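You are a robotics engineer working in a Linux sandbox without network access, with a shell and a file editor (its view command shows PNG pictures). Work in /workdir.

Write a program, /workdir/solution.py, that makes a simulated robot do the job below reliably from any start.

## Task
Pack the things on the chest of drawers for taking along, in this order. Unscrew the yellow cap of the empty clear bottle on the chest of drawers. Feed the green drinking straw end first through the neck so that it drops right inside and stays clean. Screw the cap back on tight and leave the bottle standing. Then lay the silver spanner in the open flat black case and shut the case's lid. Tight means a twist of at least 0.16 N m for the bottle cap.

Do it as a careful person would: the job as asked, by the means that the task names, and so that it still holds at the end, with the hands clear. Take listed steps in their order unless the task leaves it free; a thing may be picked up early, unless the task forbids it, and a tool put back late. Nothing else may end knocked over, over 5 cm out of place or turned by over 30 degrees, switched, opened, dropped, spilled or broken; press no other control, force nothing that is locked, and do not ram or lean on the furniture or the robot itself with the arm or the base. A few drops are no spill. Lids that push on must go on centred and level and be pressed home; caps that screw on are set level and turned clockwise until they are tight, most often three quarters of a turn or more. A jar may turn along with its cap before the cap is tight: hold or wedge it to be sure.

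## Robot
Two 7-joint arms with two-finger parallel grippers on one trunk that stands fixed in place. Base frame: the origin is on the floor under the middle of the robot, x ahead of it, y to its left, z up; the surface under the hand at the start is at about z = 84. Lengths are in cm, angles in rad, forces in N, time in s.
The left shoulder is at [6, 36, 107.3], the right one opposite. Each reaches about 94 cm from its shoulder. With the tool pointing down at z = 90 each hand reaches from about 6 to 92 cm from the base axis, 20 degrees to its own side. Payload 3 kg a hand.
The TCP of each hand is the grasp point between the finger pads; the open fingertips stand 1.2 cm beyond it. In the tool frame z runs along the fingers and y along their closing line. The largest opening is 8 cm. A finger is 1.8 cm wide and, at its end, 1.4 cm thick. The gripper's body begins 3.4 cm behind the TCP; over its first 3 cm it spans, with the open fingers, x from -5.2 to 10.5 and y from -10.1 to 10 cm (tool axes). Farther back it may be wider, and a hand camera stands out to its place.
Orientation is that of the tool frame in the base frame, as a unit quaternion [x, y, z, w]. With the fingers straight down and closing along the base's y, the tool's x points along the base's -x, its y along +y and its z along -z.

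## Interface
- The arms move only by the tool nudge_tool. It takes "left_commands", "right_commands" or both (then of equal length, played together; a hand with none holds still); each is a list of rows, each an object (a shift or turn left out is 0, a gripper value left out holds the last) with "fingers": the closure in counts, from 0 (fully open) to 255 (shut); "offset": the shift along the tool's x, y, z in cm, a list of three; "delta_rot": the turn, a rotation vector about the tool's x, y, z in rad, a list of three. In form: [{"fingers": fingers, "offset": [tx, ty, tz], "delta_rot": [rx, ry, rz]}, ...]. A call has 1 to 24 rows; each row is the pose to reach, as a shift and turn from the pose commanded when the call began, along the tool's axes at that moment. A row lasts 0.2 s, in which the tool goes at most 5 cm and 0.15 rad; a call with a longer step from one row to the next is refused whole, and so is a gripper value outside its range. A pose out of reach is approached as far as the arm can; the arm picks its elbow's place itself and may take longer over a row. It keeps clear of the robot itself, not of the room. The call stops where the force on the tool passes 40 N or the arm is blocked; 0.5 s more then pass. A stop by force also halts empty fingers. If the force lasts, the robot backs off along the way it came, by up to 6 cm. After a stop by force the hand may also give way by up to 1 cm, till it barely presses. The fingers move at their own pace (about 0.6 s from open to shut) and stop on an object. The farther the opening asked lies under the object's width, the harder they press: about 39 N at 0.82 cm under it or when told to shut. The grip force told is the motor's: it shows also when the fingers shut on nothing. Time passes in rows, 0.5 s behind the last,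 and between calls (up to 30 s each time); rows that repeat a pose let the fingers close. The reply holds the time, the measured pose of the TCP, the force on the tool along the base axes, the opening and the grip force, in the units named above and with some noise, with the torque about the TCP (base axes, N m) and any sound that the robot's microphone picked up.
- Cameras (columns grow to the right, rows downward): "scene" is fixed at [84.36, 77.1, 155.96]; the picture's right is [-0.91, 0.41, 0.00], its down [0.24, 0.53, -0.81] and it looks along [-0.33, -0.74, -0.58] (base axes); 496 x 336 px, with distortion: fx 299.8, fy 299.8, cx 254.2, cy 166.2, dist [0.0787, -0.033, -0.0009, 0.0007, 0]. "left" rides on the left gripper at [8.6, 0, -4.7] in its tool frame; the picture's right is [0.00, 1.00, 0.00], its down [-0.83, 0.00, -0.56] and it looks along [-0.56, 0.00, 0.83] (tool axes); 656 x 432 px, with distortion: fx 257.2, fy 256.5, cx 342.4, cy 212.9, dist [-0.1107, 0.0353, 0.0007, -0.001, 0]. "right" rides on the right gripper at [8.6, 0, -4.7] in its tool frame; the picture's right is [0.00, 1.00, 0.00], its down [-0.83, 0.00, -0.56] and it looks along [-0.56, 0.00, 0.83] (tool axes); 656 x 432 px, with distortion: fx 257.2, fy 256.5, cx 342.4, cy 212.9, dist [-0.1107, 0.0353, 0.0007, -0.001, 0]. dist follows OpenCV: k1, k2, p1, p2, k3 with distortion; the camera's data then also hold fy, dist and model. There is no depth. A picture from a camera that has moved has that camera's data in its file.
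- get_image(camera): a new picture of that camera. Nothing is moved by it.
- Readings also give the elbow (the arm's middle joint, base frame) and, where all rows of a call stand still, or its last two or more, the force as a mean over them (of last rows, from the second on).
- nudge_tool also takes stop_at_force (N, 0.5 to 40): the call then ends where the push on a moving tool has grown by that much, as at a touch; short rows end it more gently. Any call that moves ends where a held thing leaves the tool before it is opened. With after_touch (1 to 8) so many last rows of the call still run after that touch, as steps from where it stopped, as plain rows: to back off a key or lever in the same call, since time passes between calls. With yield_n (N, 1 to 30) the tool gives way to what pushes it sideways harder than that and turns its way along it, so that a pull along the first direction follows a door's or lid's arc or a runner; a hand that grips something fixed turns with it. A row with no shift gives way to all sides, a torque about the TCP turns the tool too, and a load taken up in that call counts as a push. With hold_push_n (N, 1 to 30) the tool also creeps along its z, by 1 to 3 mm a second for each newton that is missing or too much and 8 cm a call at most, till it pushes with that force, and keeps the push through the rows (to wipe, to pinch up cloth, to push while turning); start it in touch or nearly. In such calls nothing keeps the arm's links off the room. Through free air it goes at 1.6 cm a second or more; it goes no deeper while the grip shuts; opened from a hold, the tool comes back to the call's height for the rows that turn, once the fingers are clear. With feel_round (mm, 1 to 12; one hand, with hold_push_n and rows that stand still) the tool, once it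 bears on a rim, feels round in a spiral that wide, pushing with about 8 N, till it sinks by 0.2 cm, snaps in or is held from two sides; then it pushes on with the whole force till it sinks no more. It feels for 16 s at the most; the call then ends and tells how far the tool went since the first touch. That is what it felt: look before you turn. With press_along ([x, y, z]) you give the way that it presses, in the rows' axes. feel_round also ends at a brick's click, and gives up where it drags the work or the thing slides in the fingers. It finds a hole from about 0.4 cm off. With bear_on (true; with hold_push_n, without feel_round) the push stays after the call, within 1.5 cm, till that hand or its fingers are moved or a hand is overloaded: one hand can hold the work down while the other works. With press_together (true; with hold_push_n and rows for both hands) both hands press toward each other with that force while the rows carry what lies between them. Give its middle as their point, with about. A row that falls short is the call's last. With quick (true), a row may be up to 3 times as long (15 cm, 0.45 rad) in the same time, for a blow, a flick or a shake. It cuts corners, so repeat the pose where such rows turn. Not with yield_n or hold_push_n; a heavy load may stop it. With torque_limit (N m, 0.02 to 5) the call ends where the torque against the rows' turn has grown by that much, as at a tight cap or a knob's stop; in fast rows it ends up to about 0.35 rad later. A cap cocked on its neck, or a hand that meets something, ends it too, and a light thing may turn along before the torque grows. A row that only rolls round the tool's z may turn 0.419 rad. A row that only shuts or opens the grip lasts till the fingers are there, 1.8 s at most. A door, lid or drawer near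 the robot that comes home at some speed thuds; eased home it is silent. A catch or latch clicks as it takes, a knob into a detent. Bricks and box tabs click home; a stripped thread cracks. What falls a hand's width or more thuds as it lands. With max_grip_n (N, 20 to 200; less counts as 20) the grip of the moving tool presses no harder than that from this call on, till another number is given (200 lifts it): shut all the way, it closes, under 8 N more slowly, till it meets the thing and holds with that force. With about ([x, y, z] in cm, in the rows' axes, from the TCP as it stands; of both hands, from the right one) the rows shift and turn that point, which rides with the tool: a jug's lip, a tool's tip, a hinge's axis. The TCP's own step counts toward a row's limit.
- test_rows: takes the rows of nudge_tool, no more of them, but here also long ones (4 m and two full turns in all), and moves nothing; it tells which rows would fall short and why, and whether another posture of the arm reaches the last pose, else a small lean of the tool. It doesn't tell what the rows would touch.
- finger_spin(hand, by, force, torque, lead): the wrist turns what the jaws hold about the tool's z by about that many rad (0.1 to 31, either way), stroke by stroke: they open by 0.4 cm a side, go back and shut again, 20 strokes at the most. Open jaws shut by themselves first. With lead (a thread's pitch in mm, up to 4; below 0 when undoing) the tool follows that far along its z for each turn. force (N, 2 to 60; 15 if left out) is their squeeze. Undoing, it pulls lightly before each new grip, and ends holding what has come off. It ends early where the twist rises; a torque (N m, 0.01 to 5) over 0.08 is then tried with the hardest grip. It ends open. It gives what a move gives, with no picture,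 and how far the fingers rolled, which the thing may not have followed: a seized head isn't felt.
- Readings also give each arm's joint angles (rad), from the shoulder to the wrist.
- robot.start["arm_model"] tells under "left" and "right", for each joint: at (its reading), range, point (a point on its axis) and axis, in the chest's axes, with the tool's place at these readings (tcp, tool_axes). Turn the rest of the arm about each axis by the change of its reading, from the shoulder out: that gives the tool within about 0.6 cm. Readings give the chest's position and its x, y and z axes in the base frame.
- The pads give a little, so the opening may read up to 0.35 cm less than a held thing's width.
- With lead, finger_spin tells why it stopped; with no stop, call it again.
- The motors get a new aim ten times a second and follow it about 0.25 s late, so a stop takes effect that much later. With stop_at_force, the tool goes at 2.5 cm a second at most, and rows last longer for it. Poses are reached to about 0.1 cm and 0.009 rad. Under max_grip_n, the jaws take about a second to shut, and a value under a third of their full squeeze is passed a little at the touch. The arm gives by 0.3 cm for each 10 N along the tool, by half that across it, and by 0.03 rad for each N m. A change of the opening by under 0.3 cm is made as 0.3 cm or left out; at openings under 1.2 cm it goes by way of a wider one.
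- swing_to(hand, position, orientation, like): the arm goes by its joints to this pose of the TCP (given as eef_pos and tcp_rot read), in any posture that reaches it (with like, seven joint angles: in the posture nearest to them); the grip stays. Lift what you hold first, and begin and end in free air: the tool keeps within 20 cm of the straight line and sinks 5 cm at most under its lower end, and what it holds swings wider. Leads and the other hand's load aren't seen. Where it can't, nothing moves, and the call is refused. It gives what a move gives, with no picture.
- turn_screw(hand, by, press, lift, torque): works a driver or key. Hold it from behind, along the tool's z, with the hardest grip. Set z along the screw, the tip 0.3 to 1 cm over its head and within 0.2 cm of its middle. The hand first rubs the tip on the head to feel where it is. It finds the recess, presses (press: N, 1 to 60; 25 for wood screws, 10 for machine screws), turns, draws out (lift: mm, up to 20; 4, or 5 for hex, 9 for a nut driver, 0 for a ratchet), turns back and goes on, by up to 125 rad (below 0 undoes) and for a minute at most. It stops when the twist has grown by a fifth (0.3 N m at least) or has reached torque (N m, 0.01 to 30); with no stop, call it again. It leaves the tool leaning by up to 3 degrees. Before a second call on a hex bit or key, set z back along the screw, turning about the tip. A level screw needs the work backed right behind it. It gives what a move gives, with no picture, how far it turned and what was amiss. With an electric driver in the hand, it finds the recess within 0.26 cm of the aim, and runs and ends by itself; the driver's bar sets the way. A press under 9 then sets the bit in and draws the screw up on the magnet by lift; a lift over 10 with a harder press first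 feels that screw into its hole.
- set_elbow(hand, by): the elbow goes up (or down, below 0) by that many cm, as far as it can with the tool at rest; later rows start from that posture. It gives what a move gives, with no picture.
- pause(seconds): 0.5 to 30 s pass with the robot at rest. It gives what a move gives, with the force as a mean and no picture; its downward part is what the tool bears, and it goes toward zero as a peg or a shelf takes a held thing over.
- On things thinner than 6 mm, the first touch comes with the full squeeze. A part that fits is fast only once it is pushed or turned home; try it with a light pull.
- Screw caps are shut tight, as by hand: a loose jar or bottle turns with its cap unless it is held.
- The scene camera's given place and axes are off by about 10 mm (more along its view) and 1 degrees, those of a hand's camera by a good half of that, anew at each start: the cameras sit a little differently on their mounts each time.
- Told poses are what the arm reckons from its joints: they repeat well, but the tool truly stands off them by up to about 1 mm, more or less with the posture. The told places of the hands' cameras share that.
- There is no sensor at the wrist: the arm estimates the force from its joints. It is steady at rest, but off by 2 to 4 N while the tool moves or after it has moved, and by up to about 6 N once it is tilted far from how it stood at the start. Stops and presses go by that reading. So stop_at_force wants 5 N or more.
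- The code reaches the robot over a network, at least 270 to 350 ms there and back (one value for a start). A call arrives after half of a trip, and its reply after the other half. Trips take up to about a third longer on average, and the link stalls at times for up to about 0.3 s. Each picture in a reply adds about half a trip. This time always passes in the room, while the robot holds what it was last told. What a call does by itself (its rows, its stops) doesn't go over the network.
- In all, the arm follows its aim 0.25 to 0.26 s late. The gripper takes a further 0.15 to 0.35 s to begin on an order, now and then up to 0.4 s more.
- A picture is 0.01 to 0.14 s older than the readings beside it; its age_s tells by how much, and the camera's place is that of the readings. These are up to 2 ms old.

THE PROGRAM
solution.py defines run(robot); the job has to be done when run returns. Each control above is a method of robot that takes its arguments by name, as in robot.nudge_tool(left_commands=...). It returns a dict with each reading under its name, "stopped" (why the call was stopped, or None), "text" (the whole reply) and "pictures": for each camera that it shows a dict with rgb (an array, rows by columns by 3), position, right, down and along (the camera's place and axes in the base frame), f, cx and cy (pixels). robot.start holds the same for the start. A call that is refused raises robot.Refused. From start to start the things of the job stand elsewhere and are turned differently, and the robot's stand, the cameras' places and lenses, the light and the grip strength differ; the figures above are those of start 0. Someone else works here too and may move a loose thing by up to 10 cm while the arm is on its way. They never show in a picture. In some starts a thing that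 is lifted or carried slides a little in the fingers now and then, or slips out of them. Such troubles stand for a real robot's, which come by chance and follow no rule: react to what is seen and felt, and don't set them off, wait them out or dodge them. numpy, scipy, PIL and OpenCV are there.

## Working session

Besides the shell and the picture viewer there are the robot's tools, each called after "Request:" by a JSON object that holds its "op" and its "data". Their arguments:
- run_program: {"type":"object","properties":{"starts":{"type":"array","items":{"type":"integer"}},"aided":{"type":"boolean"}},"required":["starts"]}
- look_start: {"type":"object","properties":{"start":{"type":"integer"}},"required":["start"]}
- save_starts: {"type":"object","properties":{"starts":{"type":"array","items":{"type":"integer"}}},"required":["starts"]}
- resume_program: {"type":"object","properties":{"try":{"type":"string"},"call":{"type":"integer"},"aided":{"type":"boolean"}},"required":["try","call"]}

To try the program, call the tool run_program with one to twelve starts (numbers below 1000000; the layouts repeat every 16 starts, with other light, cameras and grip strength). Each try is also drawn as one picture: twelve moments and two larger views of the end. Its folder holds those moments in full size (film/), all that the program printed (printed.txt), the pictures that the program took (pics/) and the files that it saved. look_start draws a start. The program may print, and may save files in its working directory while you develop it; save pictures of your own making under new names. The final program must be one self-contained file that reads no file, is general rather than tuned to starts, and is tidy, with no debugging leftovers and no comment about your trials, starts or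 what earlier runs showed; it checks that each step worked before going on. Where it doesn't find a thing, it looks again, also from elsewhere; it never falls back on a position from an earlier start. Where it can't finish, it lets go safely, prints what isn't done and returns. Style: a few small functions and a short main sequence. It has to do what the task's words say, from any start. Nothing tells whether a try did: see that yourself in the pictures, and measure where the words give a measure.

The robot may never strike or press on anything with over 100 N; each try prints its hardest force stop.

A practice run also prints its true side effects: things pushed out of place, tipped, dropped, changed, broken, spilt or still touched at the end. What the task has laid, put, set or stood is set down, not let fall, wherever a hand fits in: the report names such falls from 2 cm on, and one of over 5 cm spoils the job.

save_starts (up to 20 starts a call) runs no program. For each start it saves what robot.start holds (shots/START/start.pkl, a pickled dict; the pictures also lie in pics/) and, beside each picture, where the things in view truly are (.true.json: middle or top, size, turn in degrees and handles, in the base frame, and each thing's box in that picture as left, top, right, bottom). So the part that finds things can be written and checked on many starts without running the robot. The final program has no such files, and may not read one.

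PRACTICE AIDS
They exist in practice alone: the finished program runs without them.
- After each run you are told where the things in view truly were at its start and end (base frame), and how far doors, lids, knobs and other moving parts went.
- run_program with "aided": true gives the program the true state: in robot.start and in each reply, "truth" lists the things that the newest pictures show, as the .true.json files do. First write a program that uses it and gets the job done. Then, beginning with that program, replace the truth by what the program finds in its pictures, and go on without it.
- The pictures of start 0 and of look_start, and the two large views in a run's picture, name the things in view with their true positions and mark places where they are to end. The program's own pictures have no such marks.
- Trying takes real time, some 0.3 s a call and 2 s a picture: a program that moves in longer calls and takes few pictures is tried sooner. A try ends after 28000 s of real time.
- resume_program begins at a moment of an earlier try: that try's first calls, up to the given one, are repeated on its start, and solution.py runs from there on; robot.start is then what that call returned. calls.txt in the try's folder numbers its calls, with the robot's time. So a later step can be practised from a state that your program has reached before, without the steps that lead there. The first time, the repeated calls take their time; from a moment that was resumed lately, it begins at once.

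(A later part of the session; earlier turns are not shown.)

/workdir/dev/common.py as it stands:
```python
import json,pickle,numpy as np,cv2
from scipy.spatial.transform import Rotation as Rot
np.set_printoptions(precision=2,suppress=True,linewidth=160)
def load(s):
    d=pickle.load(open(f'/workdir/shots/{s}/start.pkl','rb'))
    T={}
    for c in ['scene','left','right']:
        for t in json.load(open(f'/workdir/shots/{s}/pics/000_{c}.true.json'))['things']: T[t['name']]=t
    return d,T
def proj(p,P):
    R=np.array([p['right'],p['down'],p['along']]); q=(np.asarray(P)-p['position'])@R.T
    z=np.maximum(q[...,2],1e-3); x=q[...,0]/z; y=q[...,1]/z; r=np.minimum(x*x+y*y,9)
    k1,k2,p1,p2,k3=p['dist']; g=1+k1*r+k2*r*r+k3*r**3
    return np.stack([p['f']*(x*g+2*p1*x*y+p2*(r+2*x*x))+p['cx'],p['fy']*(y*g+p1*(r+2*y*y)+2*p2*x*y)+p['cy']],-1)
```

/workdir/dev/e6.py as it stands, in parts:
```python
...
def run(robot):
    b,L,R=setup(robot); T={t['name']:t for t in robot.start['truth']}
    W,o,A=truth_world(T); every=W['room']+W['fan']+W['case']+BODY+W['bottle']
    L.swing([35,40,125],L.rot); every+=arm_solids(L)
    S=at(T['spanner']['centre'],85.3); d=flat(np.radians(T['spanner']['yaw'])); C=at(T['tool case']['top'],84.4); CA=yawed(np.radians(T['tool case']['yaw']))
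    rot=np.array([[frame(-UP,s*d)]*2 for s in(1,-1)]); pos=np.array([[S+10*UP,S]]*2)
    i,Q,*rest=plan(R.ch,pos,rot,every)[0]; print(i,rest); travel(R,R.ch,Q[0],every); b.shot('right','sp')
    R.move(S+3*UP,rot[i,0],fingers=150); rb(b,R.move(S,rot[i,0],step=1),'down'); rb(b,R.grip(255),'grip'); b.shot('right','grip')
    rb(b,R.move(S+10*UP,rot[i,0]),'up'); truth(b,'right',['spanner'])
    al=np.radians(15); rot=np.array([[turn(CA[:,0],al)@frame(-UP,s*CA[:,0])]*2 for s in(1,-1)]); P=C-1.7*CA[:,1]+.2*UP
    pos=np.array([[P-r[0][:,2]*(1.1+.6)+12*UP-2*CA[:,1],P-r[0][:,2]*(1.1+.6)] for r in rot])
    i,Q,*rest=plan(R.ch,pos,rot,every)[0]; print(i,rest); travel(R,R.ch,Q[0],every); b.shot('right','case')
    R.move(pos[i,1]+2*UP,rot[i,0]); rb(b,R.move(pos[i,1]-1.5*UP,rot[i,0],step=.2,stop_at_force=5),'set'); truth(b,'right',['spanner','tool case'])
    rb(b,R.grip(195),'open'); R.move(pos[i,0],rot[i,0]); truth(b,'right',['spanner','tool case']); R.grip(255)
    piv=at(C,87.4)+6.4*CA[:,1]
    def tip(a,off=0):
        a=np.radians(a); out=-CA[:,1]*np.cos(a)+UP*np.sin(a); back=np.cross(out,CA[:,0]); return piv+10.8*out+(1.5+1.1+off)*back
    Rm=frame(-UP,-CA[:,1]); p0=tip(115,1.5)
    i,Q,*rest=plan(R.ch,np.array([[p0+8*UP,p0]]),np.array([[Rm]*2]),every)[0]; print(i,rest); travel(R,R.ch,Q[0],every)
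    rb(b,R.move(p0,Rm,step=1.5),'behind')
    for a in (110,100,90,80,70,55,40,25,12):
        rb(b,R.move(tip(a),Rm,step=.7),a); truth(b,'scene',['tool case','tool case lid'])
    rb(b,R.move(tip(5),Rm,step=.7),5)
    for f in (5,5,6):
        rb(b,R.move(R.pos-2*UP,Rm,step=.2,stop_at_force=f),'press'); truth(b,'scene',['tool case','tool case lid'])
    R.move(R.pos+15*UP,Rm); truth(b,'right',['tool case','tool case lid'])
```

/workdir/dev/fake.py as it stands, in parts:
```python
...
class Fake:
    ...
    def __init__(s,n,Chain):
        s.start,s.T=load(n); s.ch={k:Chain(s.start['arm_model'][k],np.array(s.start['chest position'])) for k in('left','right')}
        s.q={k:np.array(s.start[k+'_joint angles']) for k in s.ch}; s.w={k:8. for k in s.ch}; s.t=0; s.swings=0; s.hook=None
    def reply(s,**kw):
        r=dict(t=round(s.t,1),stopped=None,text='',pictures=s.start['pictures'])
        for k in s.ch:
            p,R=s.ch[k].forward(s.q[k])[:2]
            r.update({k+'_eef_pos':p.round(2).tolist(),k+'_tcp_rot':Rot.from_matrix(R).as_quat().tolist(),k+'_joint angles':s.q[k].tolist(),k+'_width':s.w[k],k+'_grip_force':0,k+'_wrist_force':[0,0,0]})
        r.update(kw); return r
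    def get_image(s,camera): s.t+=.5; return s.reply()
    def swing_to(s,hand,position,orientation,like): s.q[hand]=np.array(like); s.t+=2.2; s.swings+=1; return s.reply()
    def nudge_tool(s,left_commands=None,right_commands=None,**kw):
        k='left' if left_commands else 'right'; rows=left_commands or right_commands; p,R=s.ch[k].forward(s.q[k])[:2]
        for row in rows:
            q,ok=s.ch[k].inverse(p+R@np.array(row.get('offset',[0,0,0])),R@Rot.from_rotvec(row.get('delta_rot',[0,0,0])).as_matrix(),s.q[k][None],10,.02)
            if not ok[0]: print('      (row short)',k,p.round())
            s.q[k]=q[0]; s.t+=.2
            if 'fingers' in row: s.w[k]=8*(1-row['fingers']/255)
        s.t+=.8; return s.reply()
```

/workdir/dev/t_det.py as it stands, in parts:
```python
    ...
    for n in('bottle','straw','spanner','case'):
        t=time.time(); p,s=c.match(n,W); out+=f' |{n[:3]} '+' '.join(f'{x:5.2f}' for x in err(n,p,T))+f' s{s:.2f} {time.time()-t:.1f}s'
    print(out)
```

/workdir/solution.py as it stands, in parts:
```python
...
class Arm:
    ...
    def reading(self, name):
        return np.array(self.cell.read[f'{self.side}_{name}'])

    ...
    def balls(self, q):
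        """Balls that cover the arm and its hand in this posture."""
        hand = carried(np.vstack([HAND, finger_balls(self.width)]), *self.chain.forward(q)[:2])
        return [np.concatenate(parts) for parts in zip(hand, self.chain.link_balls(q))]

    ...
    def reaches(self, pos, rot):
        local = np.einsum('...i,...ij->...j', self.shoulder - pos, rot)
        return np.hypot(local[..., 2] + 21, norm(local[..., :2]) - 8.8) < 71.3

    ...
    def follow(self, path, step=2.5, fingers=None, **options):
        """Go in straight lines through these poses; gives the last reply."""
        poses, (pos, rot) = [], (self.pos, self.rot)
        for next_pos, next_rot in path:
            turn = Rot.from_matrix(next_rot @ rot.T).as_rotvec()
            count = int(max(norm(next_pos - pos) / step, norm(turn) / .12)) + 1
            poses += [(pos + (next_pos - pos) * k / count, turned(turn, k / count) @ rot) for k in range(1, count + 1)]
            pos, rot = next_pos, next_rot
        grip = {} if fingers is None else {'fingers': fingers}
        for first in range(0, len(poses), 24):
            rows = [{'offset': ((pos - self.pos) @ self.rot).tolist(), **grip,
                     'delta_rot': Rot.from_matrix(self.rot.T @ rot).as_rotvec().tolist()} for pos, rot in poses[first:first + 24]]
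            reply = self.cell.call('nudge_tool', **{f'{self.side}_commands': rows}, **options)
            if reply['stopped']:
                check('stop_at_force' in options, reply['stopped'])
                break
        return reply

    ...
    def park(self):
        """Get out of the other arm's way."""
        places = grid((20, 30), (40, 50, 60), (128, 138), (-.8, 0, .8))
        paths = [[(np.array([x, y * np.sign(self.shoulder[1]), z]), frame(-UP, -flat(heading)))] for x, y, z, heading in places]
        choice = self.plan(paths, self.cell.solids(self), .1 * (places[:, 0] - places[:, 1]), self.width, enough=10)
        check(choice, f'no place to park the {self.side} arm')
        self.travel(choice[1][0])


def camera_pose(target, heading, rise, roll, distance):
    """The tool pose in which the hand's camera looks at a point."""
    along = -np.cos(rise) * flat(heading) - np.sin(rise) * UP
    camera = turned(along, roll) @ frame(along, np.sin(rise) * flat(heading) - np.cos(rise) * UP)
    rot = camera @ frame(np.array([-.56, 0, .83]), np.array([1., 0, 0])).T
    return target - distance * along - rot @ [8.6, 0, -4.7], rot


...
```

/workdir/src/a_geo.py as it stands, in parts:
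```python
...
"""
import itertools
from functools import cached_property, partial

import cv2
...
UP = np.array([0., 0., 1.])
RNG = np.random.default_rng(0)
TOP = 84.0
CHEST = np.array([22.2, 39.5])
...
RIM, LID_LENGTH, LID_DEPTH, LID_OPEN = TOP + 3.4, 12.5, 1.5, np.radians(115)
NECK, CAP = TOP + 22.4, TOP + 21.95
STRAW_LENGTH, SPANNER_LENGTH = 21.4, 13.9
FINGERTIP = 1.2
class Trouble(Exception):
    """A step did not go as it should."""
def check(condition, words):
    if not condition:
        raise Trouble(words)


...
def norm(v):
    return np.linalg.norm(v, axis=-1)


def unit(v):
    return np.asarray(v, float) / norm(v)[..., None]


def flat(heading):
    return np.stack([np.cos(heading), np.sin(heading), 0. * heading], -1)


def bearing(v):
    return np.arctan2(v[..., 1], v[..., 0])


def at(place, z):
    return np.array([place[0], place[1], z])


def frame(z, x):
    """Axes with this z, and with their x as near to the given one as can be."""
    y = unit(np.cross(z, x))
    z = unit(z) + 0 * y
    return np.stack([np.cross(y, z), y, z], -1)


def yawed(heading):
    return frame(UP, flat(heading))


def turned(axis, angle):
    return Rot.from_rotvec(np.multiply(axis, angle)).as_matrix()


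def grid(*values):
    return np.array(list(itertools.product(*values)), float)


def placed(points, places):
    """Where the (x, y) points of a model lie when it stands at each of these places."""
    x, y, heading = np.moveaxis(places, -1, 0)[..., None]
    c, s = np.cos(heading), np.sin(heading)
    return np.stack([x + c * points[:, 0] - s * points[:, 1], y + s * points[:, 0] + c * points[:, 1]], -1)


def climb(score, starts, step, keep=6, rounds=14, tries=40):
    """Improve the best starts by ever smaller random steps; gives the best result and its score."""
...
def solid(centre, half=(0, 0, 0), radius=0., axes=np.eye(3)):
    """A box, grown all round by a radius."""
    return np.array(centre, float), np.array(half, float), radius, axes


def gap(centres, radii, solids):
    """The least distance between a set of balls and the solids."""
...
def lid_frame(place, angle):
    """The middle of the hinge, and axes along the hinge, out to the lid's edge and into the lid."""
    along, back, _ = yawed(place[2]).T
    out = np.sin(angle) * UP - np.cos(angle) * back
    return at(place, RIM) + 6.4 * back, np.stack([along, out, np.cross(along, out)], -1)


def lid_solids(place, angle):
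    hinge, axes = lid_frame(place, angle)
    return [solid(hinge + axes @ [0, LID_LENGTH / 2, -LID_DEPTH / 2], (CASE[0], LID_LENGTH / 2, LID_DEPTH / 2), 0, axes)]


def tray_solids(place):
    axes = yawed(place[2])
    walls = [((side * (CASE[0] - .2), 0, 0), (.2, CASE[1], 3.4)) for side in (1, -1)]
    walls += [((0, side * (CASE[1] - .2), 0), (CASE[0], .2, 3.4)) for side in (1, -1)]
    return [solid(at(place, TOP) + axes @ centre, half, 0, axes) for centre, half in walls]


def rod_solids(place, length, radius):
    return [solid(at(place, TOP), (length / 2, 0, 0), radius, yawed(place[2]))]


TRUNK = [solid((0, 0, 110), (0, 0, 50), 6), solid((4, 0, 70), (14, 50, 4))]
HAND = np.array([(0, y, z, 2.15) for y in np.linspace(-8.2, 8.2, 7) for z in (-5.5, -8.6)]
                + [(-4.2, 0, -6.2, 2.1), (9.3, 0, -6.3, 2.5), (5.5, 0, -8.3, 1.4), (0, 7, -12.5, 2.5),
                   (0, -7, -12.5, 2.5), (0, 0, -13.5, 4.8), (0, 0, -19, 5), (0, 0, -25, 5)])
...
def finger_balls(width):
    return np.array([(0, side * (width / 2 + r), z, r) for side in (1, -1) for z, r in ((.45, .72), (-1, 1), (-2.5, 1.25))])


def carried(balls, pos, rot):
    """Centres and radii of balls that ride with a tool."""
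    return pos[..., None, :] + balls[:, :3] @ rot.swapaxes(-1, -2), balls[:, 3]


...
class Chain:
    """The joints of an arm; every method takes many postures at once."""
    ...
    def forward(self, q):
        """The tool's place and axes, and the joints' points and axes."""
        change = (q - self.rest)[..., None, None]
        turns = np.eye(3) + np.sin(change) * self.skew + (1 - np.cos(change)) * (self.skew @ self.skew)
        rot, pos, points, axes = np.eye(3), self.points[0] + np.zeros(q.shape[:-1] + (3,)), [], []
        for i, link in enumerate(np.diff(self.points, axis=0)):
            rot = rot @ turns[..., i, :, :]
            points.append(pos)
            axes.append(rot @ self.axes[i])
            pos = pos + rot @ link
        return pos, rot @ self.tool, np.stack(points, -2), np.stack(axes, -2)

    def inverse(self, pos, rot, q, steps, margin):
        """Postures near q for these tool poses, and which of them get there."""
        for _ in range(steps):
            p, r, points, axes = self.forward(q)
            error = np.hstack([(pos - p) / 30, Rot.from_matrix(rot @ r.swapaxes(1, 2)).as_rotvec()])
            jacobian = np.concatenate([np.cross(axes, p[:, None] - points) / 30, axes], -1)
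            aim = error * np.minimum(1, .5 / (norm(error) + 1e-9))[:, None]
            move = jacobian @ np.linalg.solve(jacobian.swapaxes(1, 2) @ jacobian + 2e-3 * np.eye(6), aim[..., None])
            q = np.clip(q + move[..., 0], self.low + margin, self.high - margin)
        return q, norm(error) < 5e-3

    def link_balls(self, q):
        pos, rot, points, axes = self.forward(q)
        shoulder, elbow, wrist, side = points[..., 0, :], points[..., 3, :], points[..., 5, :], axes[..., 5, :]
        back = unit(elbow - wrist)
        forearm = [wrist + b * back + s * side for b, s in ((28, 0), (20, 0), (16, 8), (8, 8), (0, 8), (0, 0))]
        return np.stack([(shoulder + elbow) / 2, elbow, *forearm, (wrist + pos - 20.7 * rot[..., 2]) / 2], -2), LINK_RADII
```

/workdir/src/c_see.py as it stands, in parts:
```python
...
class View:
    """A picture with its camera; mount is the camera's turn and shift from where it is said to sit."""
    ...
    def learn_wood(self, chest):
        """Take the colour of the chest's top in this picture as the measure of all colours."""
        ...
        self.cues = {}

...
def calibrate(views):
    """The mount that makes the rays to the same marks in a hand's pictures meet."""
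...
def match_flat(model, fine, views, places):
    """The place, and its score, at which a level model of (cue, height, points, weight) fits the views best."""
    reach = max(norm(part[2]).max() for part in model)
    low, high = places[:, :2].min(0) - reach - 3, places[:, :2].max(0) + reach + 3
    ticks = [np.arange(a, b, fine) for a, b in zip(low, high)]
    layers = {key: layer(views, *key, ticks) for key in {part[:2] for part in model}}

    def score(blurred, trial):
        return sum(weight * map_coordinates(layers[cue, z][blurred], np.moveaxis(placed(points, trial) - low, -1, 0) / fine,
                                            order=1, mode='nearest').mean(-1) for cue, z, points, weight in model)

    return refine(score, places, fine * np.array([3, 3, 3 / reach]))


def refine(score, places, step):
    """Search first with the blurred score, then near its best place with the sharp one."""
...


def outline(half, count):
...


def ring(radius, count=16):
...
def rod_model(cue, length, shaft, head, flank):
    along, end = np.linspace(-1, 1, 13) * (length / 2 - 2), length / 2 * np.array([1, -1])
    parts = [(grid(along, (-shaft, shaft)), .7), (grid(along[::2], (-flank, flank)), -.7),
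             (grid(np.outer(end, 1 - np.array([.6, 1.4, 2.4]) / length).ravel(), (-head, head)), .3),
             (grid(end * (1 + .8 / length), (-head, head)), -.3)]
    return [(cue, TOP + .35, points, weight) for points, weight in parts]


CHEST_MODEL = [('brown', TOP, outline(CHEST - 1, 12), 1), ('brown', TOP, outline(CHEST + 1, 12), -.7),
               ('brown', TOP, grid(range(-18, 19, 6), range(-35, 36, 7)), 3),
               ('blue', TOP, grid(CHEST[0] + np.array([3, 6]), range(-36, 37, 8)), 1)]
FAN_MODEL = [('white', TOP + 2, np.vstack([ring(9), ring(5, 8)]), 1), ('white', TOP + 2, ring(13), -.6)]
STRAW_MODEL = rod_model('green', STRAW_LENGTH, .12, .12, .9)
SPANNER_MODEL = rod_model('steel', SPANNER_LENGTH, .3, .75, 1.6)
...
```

```bash
cd /workdir; python - <<'E'
s=open('src/a_geo.py').read()
s=s.replace("import itertools\n","import itertools\nfrom collections import namedtuple\n")
s=s.replace('''def grid(*values):''','''def pose(pos, rot):
    matrix = np.eye(4)
    matrix[:3, 3], matrix[:3, :3] = pos, rot
    return matrix


def shifted(poses, by):
    return poses + pose(by, np.eye(3)) - np.eye(4)


def stand(place):
    """Takes poses from a thing's own frame to the base frame."""
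    return pose(at(place, 0), yawed(place[2]))


def leaning(heading, lean):
    """Tool axes: the fingers lean from straight down toward a heading, with the camera behind and below them."""
    return frame(np.sin(lean) * flat(heading) - np.cos(lean) * UP, -np.cos(lean) * flat(heading) - np.sin(lean) * UP)


def grid(*values):''')
s=s.replace('''def carried(balls, pos, rot):
    """Centres and radii of balls that ride with a tool."""
    return pos[..., None, :] + balls[:, :3] @ rot.swapaxes(-1, -2), balls[:, 3]''','''def carried(balls, poses):
    """Centres and radii of balls that ride with a tool."""
    return poses[..., None, :3, 3] + balls[:, :3] @ poses[..., :3, :3].swapaxes(-1, -2), balls[:, 3]''')
s=s.replace('''        """The tool's place and axes, and the joints' points and axes."""''','''        """The tool's pose, and the joints' points and axes."""''')
s=s.replace('''        return pos, rot @ self.tool, np.stack(points, -2), np.stack(axes, -2)
''','''        tool = np.eye(4) + np.zeros(q.shape[:-1] + (1, 1))
        tool[..., :3, 3], tool[..., :3, :3] = pos, rot @ self.tool
        return tool, np.stack(points, -2), np.stack(axes, -2)
''')
s=s.replace('''    def inverse(self, pos, rot, q, steps, margin):''','''    def inverse(self, poses, q, steps, margin):''')
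s=s.replace('''            p, r, points, axes = self.forward(q)
            error = np.hstack([(pos - p) / 30, Rot.from_matrix(rot @ r.swapaxes(1, 2)).as_rotvec()])
            jacobian = np.concatenate([np.cross(axes, p[:, None] - points) / 30, axes], -1)
''','''            tool, points, axes = self.forward(q)
            turn = Rot.from_matrix(poses[..., :3, :3] @ tool[:, :3, :3].swapaxes(1, 2)).as_rotvec()
            error = np.hstack([(poses - tool)[:, :3, 3] / 30, turn])
            jacobian = np.concatenate([np.cross(axes, tool[:, None, :3, 3] - points) / 30, axes], -1)
''')
s=s.replace("        pos, rot, points, axes = self.forward(q)\n        shoulder","        tool, points, axes = self.forward(q)\n        shoulder")
s=s.replace("(wrist + pos - 20.7 * rot[..., 2]) / 2], -2)","(wrist + tool[..., :3, :] @ [0, 0, -20.7, 1]) / 2], -2)")
open('src/a_geo.py','w').write(s)

s=open('src/c_see.py').read()
s=s.replace('''    """The place, and its score, at which a level model of (cue, height, points, weight) fits the views best."""''',
'''    """The place, and its score, at which a level model fits the views best.

    A model is a list of (cue, height, groups of points, weight); of each, the group that shows the cue most counts.
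    """''')
s=s.replace("reach = max(norm(part[2]).max() for part in model)","reach = max(norm(part[2][0]).max() for part in model)")
s=s.replace('''        return sum(weight * map_coordinates(layers[cue, z][blurred], np.moveaxis(placed(points, trial) - low, -1, 0) / fine,
                                            order=1, mode='nearest').mean(-1) for cue, z, points, weight in model)
''','''        def shown(image, points):
            return map_coordinates(image, np.moveaxis(placed(points, trial) - low, -1, 0) / fine, order=1, mode='nearest').mean(-1)

        return sum(weight * np.max([shown(layers[cue, z][blurred], points) for points in groups], 0)
                   for cue, z, groups, weight in model)
''')
s=s.replace('''    parts = [(grid(along, (-shaft, shaft)), .7), (grid(along[::2], (-flank, flank)), -.7),
             (grid(np.outer(end, 1 - np.array([.6, 1.4, 2.4]) / length).ravel(), (-head, head)), .3),
             (grid(end * (1 + .8 / length), (-head, head)), -.3)]
    return [(cue, TOP + .35, points, weight) for points, weight in parts]''','''    parts = [([grid(along, (-shaft, shaft))], .7), ([grid(along[::2], (side,)) for side in (-flank, flank)], -.7),
             ([grid(np.outer(end, 1 - np.array([.6, 1.4, 2.4]) / length).ravel(), (-head, head))], .3),
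             ([grid(end * (1 + .8 / length), (-head, head))], -.3)]
    return [(cue, TOP + .35, groups, weight) for groups, weight in parts]''')
a=s.index("CHEST_MODEL = "); b=s.index("STRAW_MODEL = ")
s=s[:a]+'''CHEST_MODEL = [('brown', TOP, [outline(CHEST - 1, 12)], 1), ('brown', TOP, [outline(CHEST + 1, 12)], -.7),
               ('brown', TOP, [grid(range(-18, 19, 6), range(-35, 36, 7))], 3),
               ('blue', TOP, [grid(CHEST[0] + np.array([3, 6]), range(-36, 37, 8))], 1)]
FAN_MODEL = [('white', TOP + 2, [np.vstack([ring(9), ring(5, 8)])], 1), ('white', TOP + 2, [ring(13)], -.6)]
'''+s[b:]
open('src/c_see.py','w').write(s)
E
cat > src/b_arm.py <<'E'


# ---------------------------------------------------------------- arms

NOTHING = np.zeros((0, 4))
Choice = namedtuple('Choice', 'index postures room')


class Arm:
    def __init__(self, cell, side):
        self.cell, self.side = cell, side
        self.chain = Chain(cell.read['arm_model'][side], np.array(cell.read['chest position']))
        self.shoulder = self.chain.points[1]
        self.mount = np.zeros(6)
        self.holds, self.load = None, NOTHING

    def reading(self, name):
        return np.array(self.cell.read[f'{self.side}_{name}'])

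    pos = property(lambda self: self.reading('eef_pos'))
    pose = property(lambda self: pose(self.pos, Rot.from_quat(self.reading('tcp_rot')).as_matrix()))
    q = property(lambda self: self.reading('joint angles'))
    width = property(lambda self: float(self.reading('width')))

    def balls(self, q):
        """Balls that cover the arm and its hand in this posture."""
        hand = carried(np.vstack([HAND, finger_balls(self.width)]), self.chain.forward(q)[0])
        return [np.concatenate(parts) for parts in zip(hand, self.chain.link_balls(q))]

    def solids(self, q):
        return [solid(centre, radius=radius) for centre, radius in zip(*self.balls(q))]

    def reaches(self, poses):
        local = np.einsum('...i,...ij->...j', self.shoulder - poses[..., :3, 3], poses[..., :3, :3])
        return np.hypot(local[..., 2] + 21, norm(local[..., :2]) - 8.8) < 71.3

    def hand_room(self, poses, solids, fingers):
        """The room round the hand; the fingers and their load need less of it."""
        body = gap(*carried(HAND, poses), [*solids, solid(self.shoulder - 15 * UP, (0, 0, 15), 10)])
        tips = gap(*carried(fingers, poses), solids)
        return np.minimum(body, np.where(tips < 0, tips, tips + 2))

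    def plan(self, paths, costs, solids, width, enough=3.):
        """Choose one of many tool paths, and postures for it; None if none can be followed."""
        index = np.flatnonzero(self.reaches(paths).all(1))
        room = np.zeros(len(paths))
        room[index] = np.minimum(self.hand_room(paths[index], solids, finger_balls(width)).min(1), enough)
        index = np.array([i for i in np.argsort(costs - room) if room[i] > .2][:90], int)
        if not len(index):
            return None
        seeds = self.chain.rest + RNG.normal(size=(max(5, 60 // len(index)), len(index), 7)) * [.7, .5, .7, .5, 1.5, .8, 1.5]
        seeds[0] = self.q
        index = np.tile(index, len(seeds))
        q, reached = self.chain.inverse(paths[index, 0], seeds.reshape(-1, 7), 45, .15)
        postures = [q]
        for k in range(1, paths.shape[1]):
            q, good = self.chain.inverse(paths[index, k], q, 8, .05)
            postures.append(q)
            reached &= good
        postures = np.stack(postures, 1)
        room = np.minimum(room[index], gap(*self.chain.link_balls(postures), solids).min(1))
        slack = np.minimum(postures - self.chain.low, self.chain.high - postures).min((1, 2))
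        effort = .25 * np.abs(postures[:, 0] - self.q).sum(1) + .3 * np.abs(postures[:, 0] - self.chain.rest)[:, :5].sum(1)
        score = np.where(reached & (room > .2), room + 6 * np.minimum(slack, .4) - effort - costs[index], -np.inf)
        best = score.argmax()
        return Choice(index[best], postures[best], room[best]) if np.isfinite(score[best]) else None

    def route(self, goal, solids):
        """Postures from here to the goal, and those among them at which the way bends."""
        start, fingers = self.q, np.vstack([finger_balls(self.width), self.load])

        def postures(ways):
            knots = np.clip(ways.reshape(-1, 2, 7), self.chain.low + .1, self.chain.high - .1).swapaxes(0, 1)
            knots = [start + 0 * knots[0], *knots, goal + 0 * knots[0]]
            return np.concatenate([knots[0][:, None]] + [np.linspace(a, b, 9, axis=1)[:, 1:] for a, b in zip(knots, knots[1:])], 1)

        def room(q):
            return np.minimum(self.hand_room(self.chain.forward(q)[0], solids, fingers), gap(*self.chain.link_balls(q), solids))

        def lack(q):
            free = room(q)
            need = np.minimum(free[:, :1] + 5 * norm(q - start), free[:, -1:] + 5 * norm(q - goal)).clip(max=3.5)
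            outside = self.cell.overhang(self.chain.forward(q)[0][..., :3, 3]) * bool(self.holds)
            return np.maximum(need - free, 0).max(1) + .2 * (outside.max(1) - outside[:, [0, -1]].max(1))

        def score(ways):
            q = postures(ways)
            return -lack(q) - .6 * norm(np.diff(q, axis=1)).sum(1)

        straight = np.linspace(start, goal, 4)[1:3].reshape(1, 14)
        if lack(postures(straight))[0] < .5:
            return postures(straight)[0], [24]
        for count in (80, 300, 600):
            bends = RNG.normal(size=(count, 7)) * np.linspace(0, .6 + count / 600, count)[:, None]
            way = postures(climb(score, straight + np.tile(bends, 2), .2, keep=2 + count // 150, rounds=5, tries=16)[0])
            free = room(way)[0]
            if free.min() > min(free[0], free[-1], 1.5) - .5:
                return way[0], [8, 16, 24]
        raise Trouble(f'there is no free way for the {self.side} arm')

    def travel(self, goal):
        """Go through free air to a posture, by the joints where the arm agrees, else in short straight lines."""
        if np.abs(goal - self.q).max() < .02:
            return
        postures, bends = self.route(goal, self.cell.solids(self))
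        here = 0
        while here < bends[-1]:
            bend = min(k for k in bends if k > here)
            for here in sorted({min(here + n, bend) for n in (24, 12, 6, 3)}, reverse=True):
                if self.swing(postures[here]):
                    break
            else:
                self.move(self.chain.forward(postures[here])[0])

    def swing(self, q):
        tool = self.chain.forward(q)[0]
        try:
            reply = self.cell.call('swing_to', hand=self.side, position=tool[:3, 3].tolist(),
                                   orientation=Rot.from_matrix(tool[:3, :3]).as_quat().tolist(), like=q.tolist())
        except self.cell.robot.Refused:
            return False
        check(not reply['stopped'], reply['stopped'])
        return True

    def move(self, *path, step=2.5, fingers=None, **options):
        """Go in straight lines through these poses; gives the last reply."""
        poses = []
        for a, b in zip([self.pose, *path], path):
            shift, turn = (b - a)[:3, 3], Rot.from_matrix(b[:3, :3] @ a[:3, :3].T).as_rotvec()
            shares = np.linspace(0, 1, int(max(norm(shift) / step, norm(turn) / .12)) + 2)[1:]
            poses += [pose(a[:3, 3] + share * shift, turned(turn, share) @ a[:3, :3]) for share in shares]
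        grip = {} if fingers is None else {'fingers': fingers}
        for first in range(0, len(poses), 24):
            rows = [{'offset': row[:3, 3].tolist(), 'delta_rot': Rot.from_matrix(row[:3, :3]).as_rotvec().tolist(), **grip}
                    for row in np.linalg.inv(self.pose) @ poses[first:first + 24]]
            reply = self.cell.call('nudge_tool', **{f'{self.side}_commands': rows}, **options)
            if reply['stopped']:
                check('stop_at_force' in options and 'force' in reply['stopped'], reply['stopped'])
                break
        return reply

    def lift(self, by, **options):
        return self.move(shifted(self.pose, by * UP), **options)

    def touch(self, depth, force=5):
        """Go down slowly; tells whether something was met on the way."""
        return bool(self.lift(-depth, step=.2, stop_at_force=force)['stopped'])

    def grip(self, closure, force=200):
        self.cell.call('nudge_tool', **{f'{self.side}_commands': [{'fingers': closure}]}, max_grip_n=force)
        return self.width

    def release(self, closure=0):
        self.holds, self.load = None, NOTHING
        self.grip(closure)

    def picture(self):
        return self.cell.picture(self.side)

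    def look(self, target, side=0., rise=1.1, roll=0., distance=36., avoid=()):
        """Bring the camera to about this side of a point, height angle, roll and distance, and take a picture."""
        wish = np.array([bearing(self.shoulder - target) + side, rise, roll, distance])
        misses = RNG.normal(size=(300, 4)) * np.linspace(0, 2.5, 300)[:, None]
        paths = np.array([[camera_pose(target, *view)] for view in wish + misses * [.4, .17, .4, distance / 10]])
        costs = 2.5 * norm(misses) + .5 * self.cell.overhang(paths[:, 0, :3, 3]) * bool(self.holds)
        choice = self.plan(paths, costs, [*self.cell.solids(self), *avoid], self.width, enough=4)
        check(choice, f'there is no place for the {self.side} camera')
        self.travel(choice.postures[0])
        return self.picture()

    def park(self):
        """Get out of the other arm's way."""
        places = grid((20, 30), (40, 50, 60), (128, 138), (-.8, 0, .8))
        paths = np.array([[pose((x, y * np.sign(self.shoulder[1]), z), leaning(heading, 0.))] for x, y, z, heading in places])
        if norm(paths[:, 0, :3, 3] - self.pos).min() > 2:
            choice = self.plan(paths, .1 * (places[:, 0] - places[:, 1]), self.cell.solids(self), self.width, enough=10)
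            check(choice, f'there is no place to park the {self.side} arm')
            self.travel(choice.postures[0])


def camera_pose(target, heading, rise, roll, distance):
    """The tool pose in which the hand's camera looks at a point."""
    camera = leaning(heading + np.pi, np.pi / 2 - rise)
    rot = turned(camera[:, 2], roll) @ camera @ frame(np.array([-.56, 0, .83]), np.array([1., 0, 0])).T
    return pose(target - distance * camera[:, 2] - rot @ [8.6, 0, -4.7], rot)
E
cat > src/d_cell.py <<'E'


# ---------------------------------------------------------------- the work place

SURE = {'bottle': .4, 'straw': .45, 'spanner': .42, 'case': .45}
SURVEY = [(0, .75, 0, 38), (.8, .95, 0, 38), (0, 1.4, .8, 42), (0, 1.15, 0, 33), (0, 1.4, -.8, 42), (-.8, .95, 0, 38)]


class Cell:
    """The robot, its latest readings, and the places where the things were last seen."""

    def __init__(self, robot):
        self.robot, self.read = robot, dict(robot.start)
        self.arms = self.left, self.right = Arm(self, 'left'), Arm(self, 'right')
        self.mounts = {'left': self.left.mount, 'right': self.right.mount, 'scene': np.zeros(6)}
        self.places, self.lid, self.sounds = {}, LID_OPEN, ''

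    def call(self, control, **arguments):
        reply = getattr(self.robot, control)(**arguments)
        self.read.update(reply)
        self.sounds += str(reply.get('heard', ''))
        return reply

    def view(self, camera, reply):
        balls = [np.concatenate(parts) for parts in zip(*(arm.balls(arm.q) for arm in self.arms))]
        view = View(reply['pictures'][camera], self.mounts[camera], balls)
        if 'chest' in self.places:
            view.learn_wood(self.places['chest'])
        return view

    def picture(self, camera):
        return self.view(camera, self.call('get_image', camera=camera))

    def things(self, *skip):
        shapes = {'chest': chest_solids, 'fan': fan_solids, 'bottle': bottle_solids,
                  'unseen': lambda place: [solid(at(place, TOP), (*CHEST, 23), 0, yawed(place[2]))],
                  'straw': lambda place: rod_solids(place, STRAW_LENGTH, .7),
                  'spanner': lambda place: rod_solids(place, SPANNER_LENGTH - 2, 1),
                  'case': lambda place: tray_solids(place) + lid_solids(place, self.lid) * ('lid' not in skip)}
        skip += tuple(arm.holds for arm in self.arms if arm.holds != 'bottle')
        return [part for name, shape in shapes.items() if name in self.places and name not in skip
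                for part in shape(self.places[name])]

    def solids(self, arm, *skip):
        other = self.other(arm)
        return self.things(*skip) + TRUNK + other.solids(other.q) * (other.side not in skip)

    def other(self, arm):
        return self.right if arm is self.left else self.left

    def overhang(self, points, margin=4.):
        """How far points lie outside the chest's top, less a margin."""
        chest = self.places['chest']
        local = (points[..., :2] - chest[:2]) @ yawed(chest[2])[:2, :2]
        return norm(np.maximum(np.abs(local) - CHEST + margin, 0))

    def anywhere(self, spacing, headings=(0,)):
        """Places all over the chest's top."""
        local = grid(np.arange(1 - CHEST[0], CHEST[0], spacing), np.arange(1 - CHEST[1], CHEST[1], spacing), headings)
        return np.c_[placed(local, self.places['chest']), local[:, 2]]

    def match(self, name, views, reach=None):
        """Where the views show a thing, and how surely: anywhere on the top, or within reach of its last place."""
        spacing, headings = {'bottle': (.8, [0]), 'case': (3, range(0, 360, 15))}.get(name, (1.2, range(0, 180, 9)))
        places = self.anywhere(spacing, np.radians(headings))
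        if reach is not None:
            last = self.places[name]
            places = np.vstack([last, places[norm(places[:, :2] - last[:2]) < reach]])
        if name == 'bottle':
            return refine(partial(bottle_score, views), places, np.array([.3, .3, 0]))
        if name == 'case':
            return refine(partial(case_score, views, self.lid), places, np.array([.8, .8, .08]))
        return match_flat({'straw': STRAW_MODEL, 'spanner': SPANNER_MODEL}[name], .15, views, places)

    def search(self, arm, name, views=()):
        """Find a thing anywhere on the top, looking from one side after another until it is seen for sure."""
        views = list(views)
        for wish in [*SURVEY[3:], *SURVEY[:3], None]:
            if len(views) > 1:
                place, score = self.match(name, views)
                if score > SURE[name]:
                    self.places[name] = place
                    return
            check(wish, f'the {name} is not to be seen')
            views.append(arm.look(at(self.places.get(name, self.places['chest']), TOP), *wish))

    def still_there(self, arm, name, views=None):
        """Look at a thing again and correct its place; False if it has moved or the arm had to go and search."""
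        views = views or [arm.picture()]
        place, score = self.match(name, views, 0)
        if score > .7 * SURE[name] and norm(place[:2] - self.places[name][:2]) < 1.5:
            self.places[name] = place
            return True
        place, score = self.match(name, views, 13)
        if score > SURE[name]:
            self.places[name] = place
        if score <= SURE[name] or name == 'case':
            self.search(arm, name, views)
        return False


def find_furniture(cell, views):
    places = grid(range(10, 101, 4), range(-70, 71, 4), np.radians(range(-96, 97, 6)))
    chest, score = match_flat(CHEST_MODEL, .5, views, places)
    check(score > 2, 'the chest of drawers is not in view')
    for view in views:
        view.learn_wood(chest)
    cell.places.update(chest=chest, unseen=chest)
    cell.places['fan'] = at(match_flat(FAN_MODEL, .5, views, cell.anywhere(2))[0], chest[2])


def survey(cell):
    """Look over the chest with each hand, set its camera right, and find the things."""
    first = {camera: cell.picture(camera) for camera in cell.mounts}
    find_furniture(cell, list(first.values()))
    views = []
    for arm in (cell.right, cell.left):
        cell.other(arm).park()
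        away = at(cell.places['chest'] - arm.shoulder, 0)
        target = at(arm.shoulder, TOP) + min(norm(away) - 8, 80) * unit(away)
        own = [first[arm.side]] + [arm.look(target, *wish) for wish in SURVEY]
        arm.mount[:], doubt = calibrate(own)
        check(doubt < .5, f'the {arm.side} camera could not be set right')
        views += own
    find_furniture(cell, views)
    for name in SURE:
        cell.search(cell.left, name, views)
    del cell.places['unseen']
E
cat > src/e_ways.py <<'E'


# ---------------------------------------------------------------- ways to get at the things

# Paths of the tool in the frame of a thing, with a cost each. The hand looks at the thing from the first poses.
Ways = namedtuple('Ways', 'thing paths costs width skip')
HEADINGS = np.radians(range(0, 360, 15))
CAP_GRIP, STRAW_DROP = TOP + 22.5, TOP + 23.7


def ways(thing, options, width=8., skip=()):
    paths, costs = zip(*options)
    return Ways(thing, np.array(paths), np.array(costs, float), width, skip)


def raised(tool, *heights):
    return [shifted(tool, height * UP) for height in heights]


def cap_ways(width):
    return ways('bottle', [(raised(pose(CAP_GRIP * UP, leaning(heading, 0.)), 9, 4, 1), 0) for heading in HEADINGS], width)


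def hold_ways():
    options = []
    for heading, lean in grid(HEADINGS, np.radians([90, 80, 70])):
        tool = pose((TOP + 14) * UP - .4 * flat(heading), leaning(heading, lean))
        options.append(([shifted(tool, up * UP - back * flat(heading)) for back, up in ((11, 3), (6, .5), (0, 0))], 3 * np.cos(lean)))
    return ways('bottle', options)


def carry_ways(track):
    """Take the bottle by its top, carry it just over the chest along the track, and draw back."""
    options = []
    for heading, lean, roll in grid(HEADINGS, np.radians([0, 20, 40, 60, 80]), (0, np.pi)):
        tool = pose((CAP + .1 + .4 * np.cos(lean)) * UP, leaning(heading, lean) @ turned(UP, roll))
        back = UP / 3 - tool[:3, 2]
        carry = [shifted(tool, point + UP) for point in track]
        options.append(([shifted(tool, 8 * back), shifted(tool, 3.5 * back), tool, *carry, shifted(carry[-1], 5 * back)], 2 * lean + roll / 3))
    return ways('bottle', options, skip=('bottle',))


def pick_pose(along, heading, lean):
    """The fingertips just over the top, astride a thing that lies along x."""
    rot = leaning(heading, lean)
    return pose((along, 0, TOP + .1 + .9 * abs(np.sin(lean))) - FINGERTIP * rot[:, 2], rot)


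def straw_ways():
    options = []
    for end, inward, turn, lean in grid((0, np.pi), (2.5, 5, 8), (0, np.pi), (0, -.25, .25, -.5, .5)):
        tool = pick_pose((inward - STRAW_LENGTH / 2) * np.cos(end), end + turn, lean)
        options.append((raised(tool, 12, 4, 0), .4 * inward + turn / 3 + 4 * abs(lean)))
    return ways('straw', options, 2.5, ('straw',))


def feed_pose(tip, direction, heading, height):
    """The tool pose that hangs a straw, given in the tool's frame, straight over the neck with its tip at this height."""
    rot = frame(-UP, flat(heading)) @ frame(direction, UP).T
    return pose(height * UP - rot @ tip, rot)


def feed_ways(tip, direction, watched_from):
    options = []
    for heading in HEADINGS:
        tool = feed_pose(tip, direction, heading, NECK)
        options.append((raised(tool, 4.5, -8, STRAW_DROP - tool[2, 3]), 5 * np.cos(heading - watched_from) ** 2))
    return ways('bottle', options, .6)


def spanner_ways(lean):
    options = [(raised(pick_pose(along, heading, lean), 12, 4, 0), abs(along)) for along, heading in grid((0, -1.5, 1.5), (0, np.pi))]
    return ways('spanner', options, 3.3, ('spanner',))


def lay_ways(lean, along):
    """Into the case, tipped away from its lid; along is where the fingers are on the spanner."""
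    options = []
    for heading, tip, x, y, turn in grid((0, np.pi), np.radians([15, 20, 25]), (-1, 0, 1), (-.6, -1.2, -1.8), (-.25, 0, .25)):
        tool = pose((x, y, TOP + 1.8), turned((1, 0, 0), tip) @ yawed(turn)) @ shifted(pick_pose(along * np.cos(heading), heading, lean), -TOP * UP)
        options.append(([shifted(tool, (0, -2, 13)), shifted(tool, (0, 0, 4)), tool], 3 * tip + .4 * abs(x) + 2 * abs(turn)))
    return ways('case', options, 1.8, ('spanner',))


def lid_ways():
    """Come behind the lid with shut fingertips and follow its arc."""
    angles = np.radians([115, 115, 115, 100, 85, 68, 50, 32, 15])
    options = []
    for along, out, heading, lean, roll in grid((-8, -4, 0, 4, 8), (9.5, 11.2), HEADINGS[::3], (0, .4, .8, 1.15), HEADINGS[::6]):
        if lean or not heading:
            rot = leaning(heading, lean) @ turned(UP, roll)
            path = [pose(hinge + axes @ [along, out, -LID_DEPTH - (1.3 if i > 2 else 2.1)] - .3 * rot[:, 2], rot)
                    for i, (hinge, axes) in enumerate(lid_frame(np.zeros(3), angle) for angle in angles)]
            path[:2] = [shifted(path[2], back * unit(UP / 2 - rot[:, 2])) for back in (9, 4)]
            options.append((path, .15 * abs(along) + 1.5 * lean + .3 * (11.2 - out)))
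    found = ways('case', options, 0., ('lid', 'spanner'))
    lids = [lid_solids(np.zeros(3), angle) for angle in angles]
    clear = np.all([(gap(*carried(HAND, poses), lid) > .8) & (gap(*carried(finger_balls(0), poses), lid) > (-.3 if i > 2 else .4))
                    for i, (poses, lid) in enumerate(zip(found.paths.swapaxes(0, 1), lids))], 0)
    return found._replace(paths=found.paths[clear], costs=found.costs[clear])


def press_ways():
    options = []
    for heading, lean in grid(HEADINGS, (0, .3, .6)):
        tool = shifted(pick_pose(0, heading, lean), (0, -4.3, RIM + LID_DEPTH - TOP))
        options.append((raised(tool, 12, 4), 6 * lean))
    return ways('case', options, 0.)


def choose(cell, arm, options, skip=(), avoid=()):
    solids = [*cell.solids(arm, *options.skip, *skip), *avoid]
    return arm.plan(stand(cell.places[options.thing]) @ options.paths, options.costs, solids, options.width)


def approach(cell, arm, options, avoid=(), looks=2, fingers=None):
    """Go toward a thing, looking at it again on the way; gives the rest of the path and the way's index."""
    choice = choose(cell, arm, options, avoid=avoid)
    check(choice, f'the {arm.side} hand cannot get at the {options.thing}')
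    arm.travel(choice.postures[0])
    path = options.paths[choice.index]
    for k in range(looks):
        arm.move(stand(cell.places[options.thing]) @ path[k], fingers=fingers)
        check(cell.still_there(arm, options.thing), f'the {options.thing} has moved')
    return stand(cell.places[options.thing]) @ path[looks:], choice.index
E
python - <<'E'
s=open('/workdir/dev/fake.py').read()
s=s.replace("p,R=s.ch[k].forward(s.q[k])[:2]\n            r.update","M=s.ch[k].forward(s.q[k])[0]; p,R=M[:3,3],M[:3,:3]\n            r.update")
s=s.replace("p,R=s.ch[k].forward(s.q[k])[:2]\n        for row","M=s.ch[k].forward(s.q[k])[0]; p,R=M[:3,3],M[:3,:3]\n        for row")
s=s.replace("q,ok=s.ch[k].inverse(p+R@np.array(row.get('offset',[0,0,0])),R@Rot.from_rotvec(row.get('delta_rot',[0,0,0])).as_matrix(),s.q[k][None],10,.02)",
"D=np.eye(4); D[:3,3]=row.get('offset',[0,0,0]); D[:3,:3]=Rot.from_rotvec(row.get('delta_rot',[0,0,0])).as_matrix(); q,ok=s.ch[k].inverse(M@D,s.q[k][None],10,.02)")
s+='''
def true_places(T):
    a=np.radians(T['drinking straw']['yaw']-180); u=np.array([np.cos(a),np.sin(a)]); v=np.array([-u[1],u[0]]); o=np.array(T['drinking straw']['centre'][:2])
    c=T['tool case']; P=lambda x,y:np.r_[x.get('top',x.get('centre'))[:2],y]
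    return dict(chest=np.r_[o+10.9*u-10.2*v,a],fan=np.r_[o+13.6*u+13.1*v,a],bottle=P(T['empty bottle'],0),straw=np.r_[o,a+np.pi/2],spanner=P(T['spanner'],np.radians(T['spanner']['yaw'])),case=P(c,np.radians(c['yaw'])))
'''
open('/workdir/dev/fake.py','w').write(s)
E
cat > dev/t_ways.py <<'E'
from logs import *
from fake import *
import time
t=time.time(); LW=lid_ways(); print('lid ways',len(LW.paths),time.time()-t)
for n in range(16):
    r=Fake(n,Chain); c=Cell(r); c.places=true_places(r.T); L,R=c.arms; out=f'{n:2d} dR {norm((c.places["bottle"]-R.shoulder)[:2]):.0f}'; t=time.time()
    def ch(name,a,w):
        global out
        x=choose(c,a,w,(c.other(a).side,)); out+=f' {name}:'+(f'{x.room:.1f}/{w.costs[x.index]:.1f}' if x else '  -    '); return x
    ch('cap',R,cap_ways(8)); ch('hold',L,hold_ways()); ch('straw',L,straw_ways()); ch('feed',L,feed_ways(np.array([-19,0,.95]),np.array([-1.,0,0]),bearing(R.shoulder-c.places['bottle'])))
    for a in(R,L):
        out+=' |'+a.side[0]; ch('carry',a,carry_ways([np.zeros(3)])); ch('sp',a,spanner_ways(0.)); ch('lay',a,lay_ways(0.,0)); ch('lid',a,LW); c.lid=.05; ch('pr',a,press_ways()); c.lid=LID_OPEN
    print(out,f'{time.time()-t:.1f}')
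E
cd dev; python t_ways.py
```

```text
lid ways 58 0.8528563976287842
 0 dR 72 cap:3.0/0.0 hold:0.6/0.0 straw:1.8/1.0 feed:2.1/0.0 |r carry:3.0/0.0 sp:2.1/0.0 lay:2.1/0.8 lid:  -     pr:3.0/0.0 |l carry:3.0/0.0 sp:2.1/0.0 lay:2.1/0.8 lid:  -     pr:3.0/0.0 1.1
 1 dR 82 cap:  -     hold:0.4/0.5 straw:1.8/1.0 feed:1.3/0.9 |r carry:3.0/0.7 sp:2.1/0.0 lay:2.1/0.8 lid:3.0/1.7 pr:3.0/0.0 |l carry:3.0/1.4 sp:2.1/0.0 lay:2.1/0.8 lid:2.8/0.6 pr:3.0/0.0 0.9
 2 dR 74 cap:  -     hold:0.5/0.5 straw:1.8/1.0 feed:2.1/0.1 |r carry:3.0/0.7 sp:2.1/0.0 lay:1.8/0.8 lid:3.0/0.6 pr:3.0/0.0 |l carry:3.0/0.7 sp:2.1/0.0 lay:  -     lid:3.0/2.4 pr:3.0/1.8 0.9
 3 dR 71 cap:3.0/0.0 hold:0.6/0.0 straw:1.5/1.0 feed:2.1/0.2 |r carry:3.0/0.0 sp:0.9/0.0 lay:2.1/0.8 lid:2.2/1.8 pr:3.0/0.0 |l carry:3.0/0.0 sp:0.9/0.0 lay:  -     lid:2.2/1.8 pr:3.0/1.8 1.0
 4 dR 74 cap:  -     hold:0.6/0.0 straw:1.2/1.0 feed:2.1/0.0 |r carry:3.0/0.7 sp:1.3/0.0 lay:2.1/0.8 lid:  -     pr:3.0/0.0 |l carry:3.0/0.0 sp:1.3/0.0 lay:2.1/0.8 lid:  -     pr:3.0/0.0 1.0
 5 dR 74 cap:  -     hold:0.6/0.0 straw:1.8/1.0 feed:2.1/0.0 |r carry:3.0/0.7 sp:1.4/0.0 lay:1.3/1.3 lid:3.0/1.2 pr:2.8/0.0 |l carry:3.0/0.7 sp:2.1/0.0 lay:  -     lid:3.0/1.2 pr:3.0/1.8 0.9
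 6 dR 78 cap:  -     hold:0.6/0.0 straw:  -     feed:2.1/0.0 |r carry:3.0/0.7 sp:1.9/0.0 lay:1.2/0.8 lid:3.0/0.6 pr:3.0/0.0 |l carry:3.0/0.0 sp:2.1/0.0 lay:  -     lid:3.0/0.6 pr:3.0/1.8 1.0
 7 dR 110 cap:  -     hold:0.2/1.0 straw:1.8/1.0 feed:1.9/4.7 |r carry:  -     sp:2.1/1.5 lay:1.7/1.0 lid:  -     pr:3.0/1.8 |l carry:1.0/0.7 sp:  -     lay:2.1/0.8 lid:  -     pr:3.0/0.0 0.6
 8 dR 86 cap:  -     hold:  -     straw:1.8/1.0 feed:2.1/4.3 |r carry:3.0/1.4 sp:0.3/0.0 lay:2.1/0.8 lid:3.0/2.4 pr:3.0/0.0 |l carry:1.6/1.4 sp:2.1/0.0 lay:  -     lid:3.0/1.2 pr:3.0/1.8 0.7
 9 dR 76 cap:  -     hold:0.6/0.0 straw:1.8/1.0 feed:2.1/0.0 |r carry:3.0/0.7 sp:1.4/0.0 lay:2.1/0.8 lid:  -     pr:3.0/0.0 |l carry:3.0/0.7 sp:1.4/0.0 lay:2.1/0.8 lid:  -     pr:3.0/0.0 0.9
10 dR 72 cap:3.0/0.0 hold:0.5/0.0 straw:0.4/3.0 feed:2.1/0.1 |r carry:3.0/0.0 sp:1.2/0.0 lay:2.1/0.8 lid:  -     pr:3.0/0.0 |l carry:3.0/0.0 sp:  -     lay:2.1/0.8 lid:  -     pr:3.0/1.8 1.0
11 dR 73 cap:3.0/0.0 hold:0.6/0.0 straw:  -     feed:2.1/0.1 |r carry:3.0/0.0 sp:2.1/0.0 lay:1.6/0.8 lid:3.0/0.6 pr:3.0/0.0 |l carry:3.0/0.0 sp:2.1/0.0 lay:  -     lid:3.0/0.6 pr:2.8/3.6 0.9
12 dR 76 cap:  -     hold:0.6/0.0 straw:1.8/1.0 feed:2.1/0.0 |r carry:3.0/0.7 sp:1.3/0.0 lay:2.1/0.8 lid:  -     pr:3.0/0.0 |l carry:3.0/0.7 sp:1.3/0.0 lay:2.1/0.8 lid:  -     pr:3.0/0.0 0.9
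13 dR 81 cap:  -     hold:0.6/0.0 straw:1.8/1.0 feed:1.8/0.8 |r carry:3.0/0.7 sp:2.1/0.0 lay:2.1/0.8 lid:2.8/1.2 pr:3.0/0.0 |l carry:3.0/1.4 sp:2.1/0.0 lay:1.3/1.7 lid:  -     pr:3.0/1.8 0.8
14 dR 89 cap:  -     hold:0.2/1.0 straw:0.4/1.0 feed:2.1/3.6 |r carry:3.0/1.4 sp:2.1/0.0 lay:2.1/0.8 lid:2.6/1.7 pr:3.0/0.0 |l carry:3.0/1.4 sp:2.1/0.0 lay:2.1/0.8 lid:3.0/2.4 pr:3.0/0.0 0.9
15 dR 79 cap:  -     hold:0.6/0.0 straw:  -     feed:1.6/0.1 |r carry:3.0/0.7 sp:2.1/0.0 lay:2.1/0.8 lid:3.0/0.6 pr:3.0/0.0 |l carry:3.0/0.0 sp:2.1/0.0 lay:2.1/0.8 lid:3.0/0.6 pr:3.0/0.0 1.1
```

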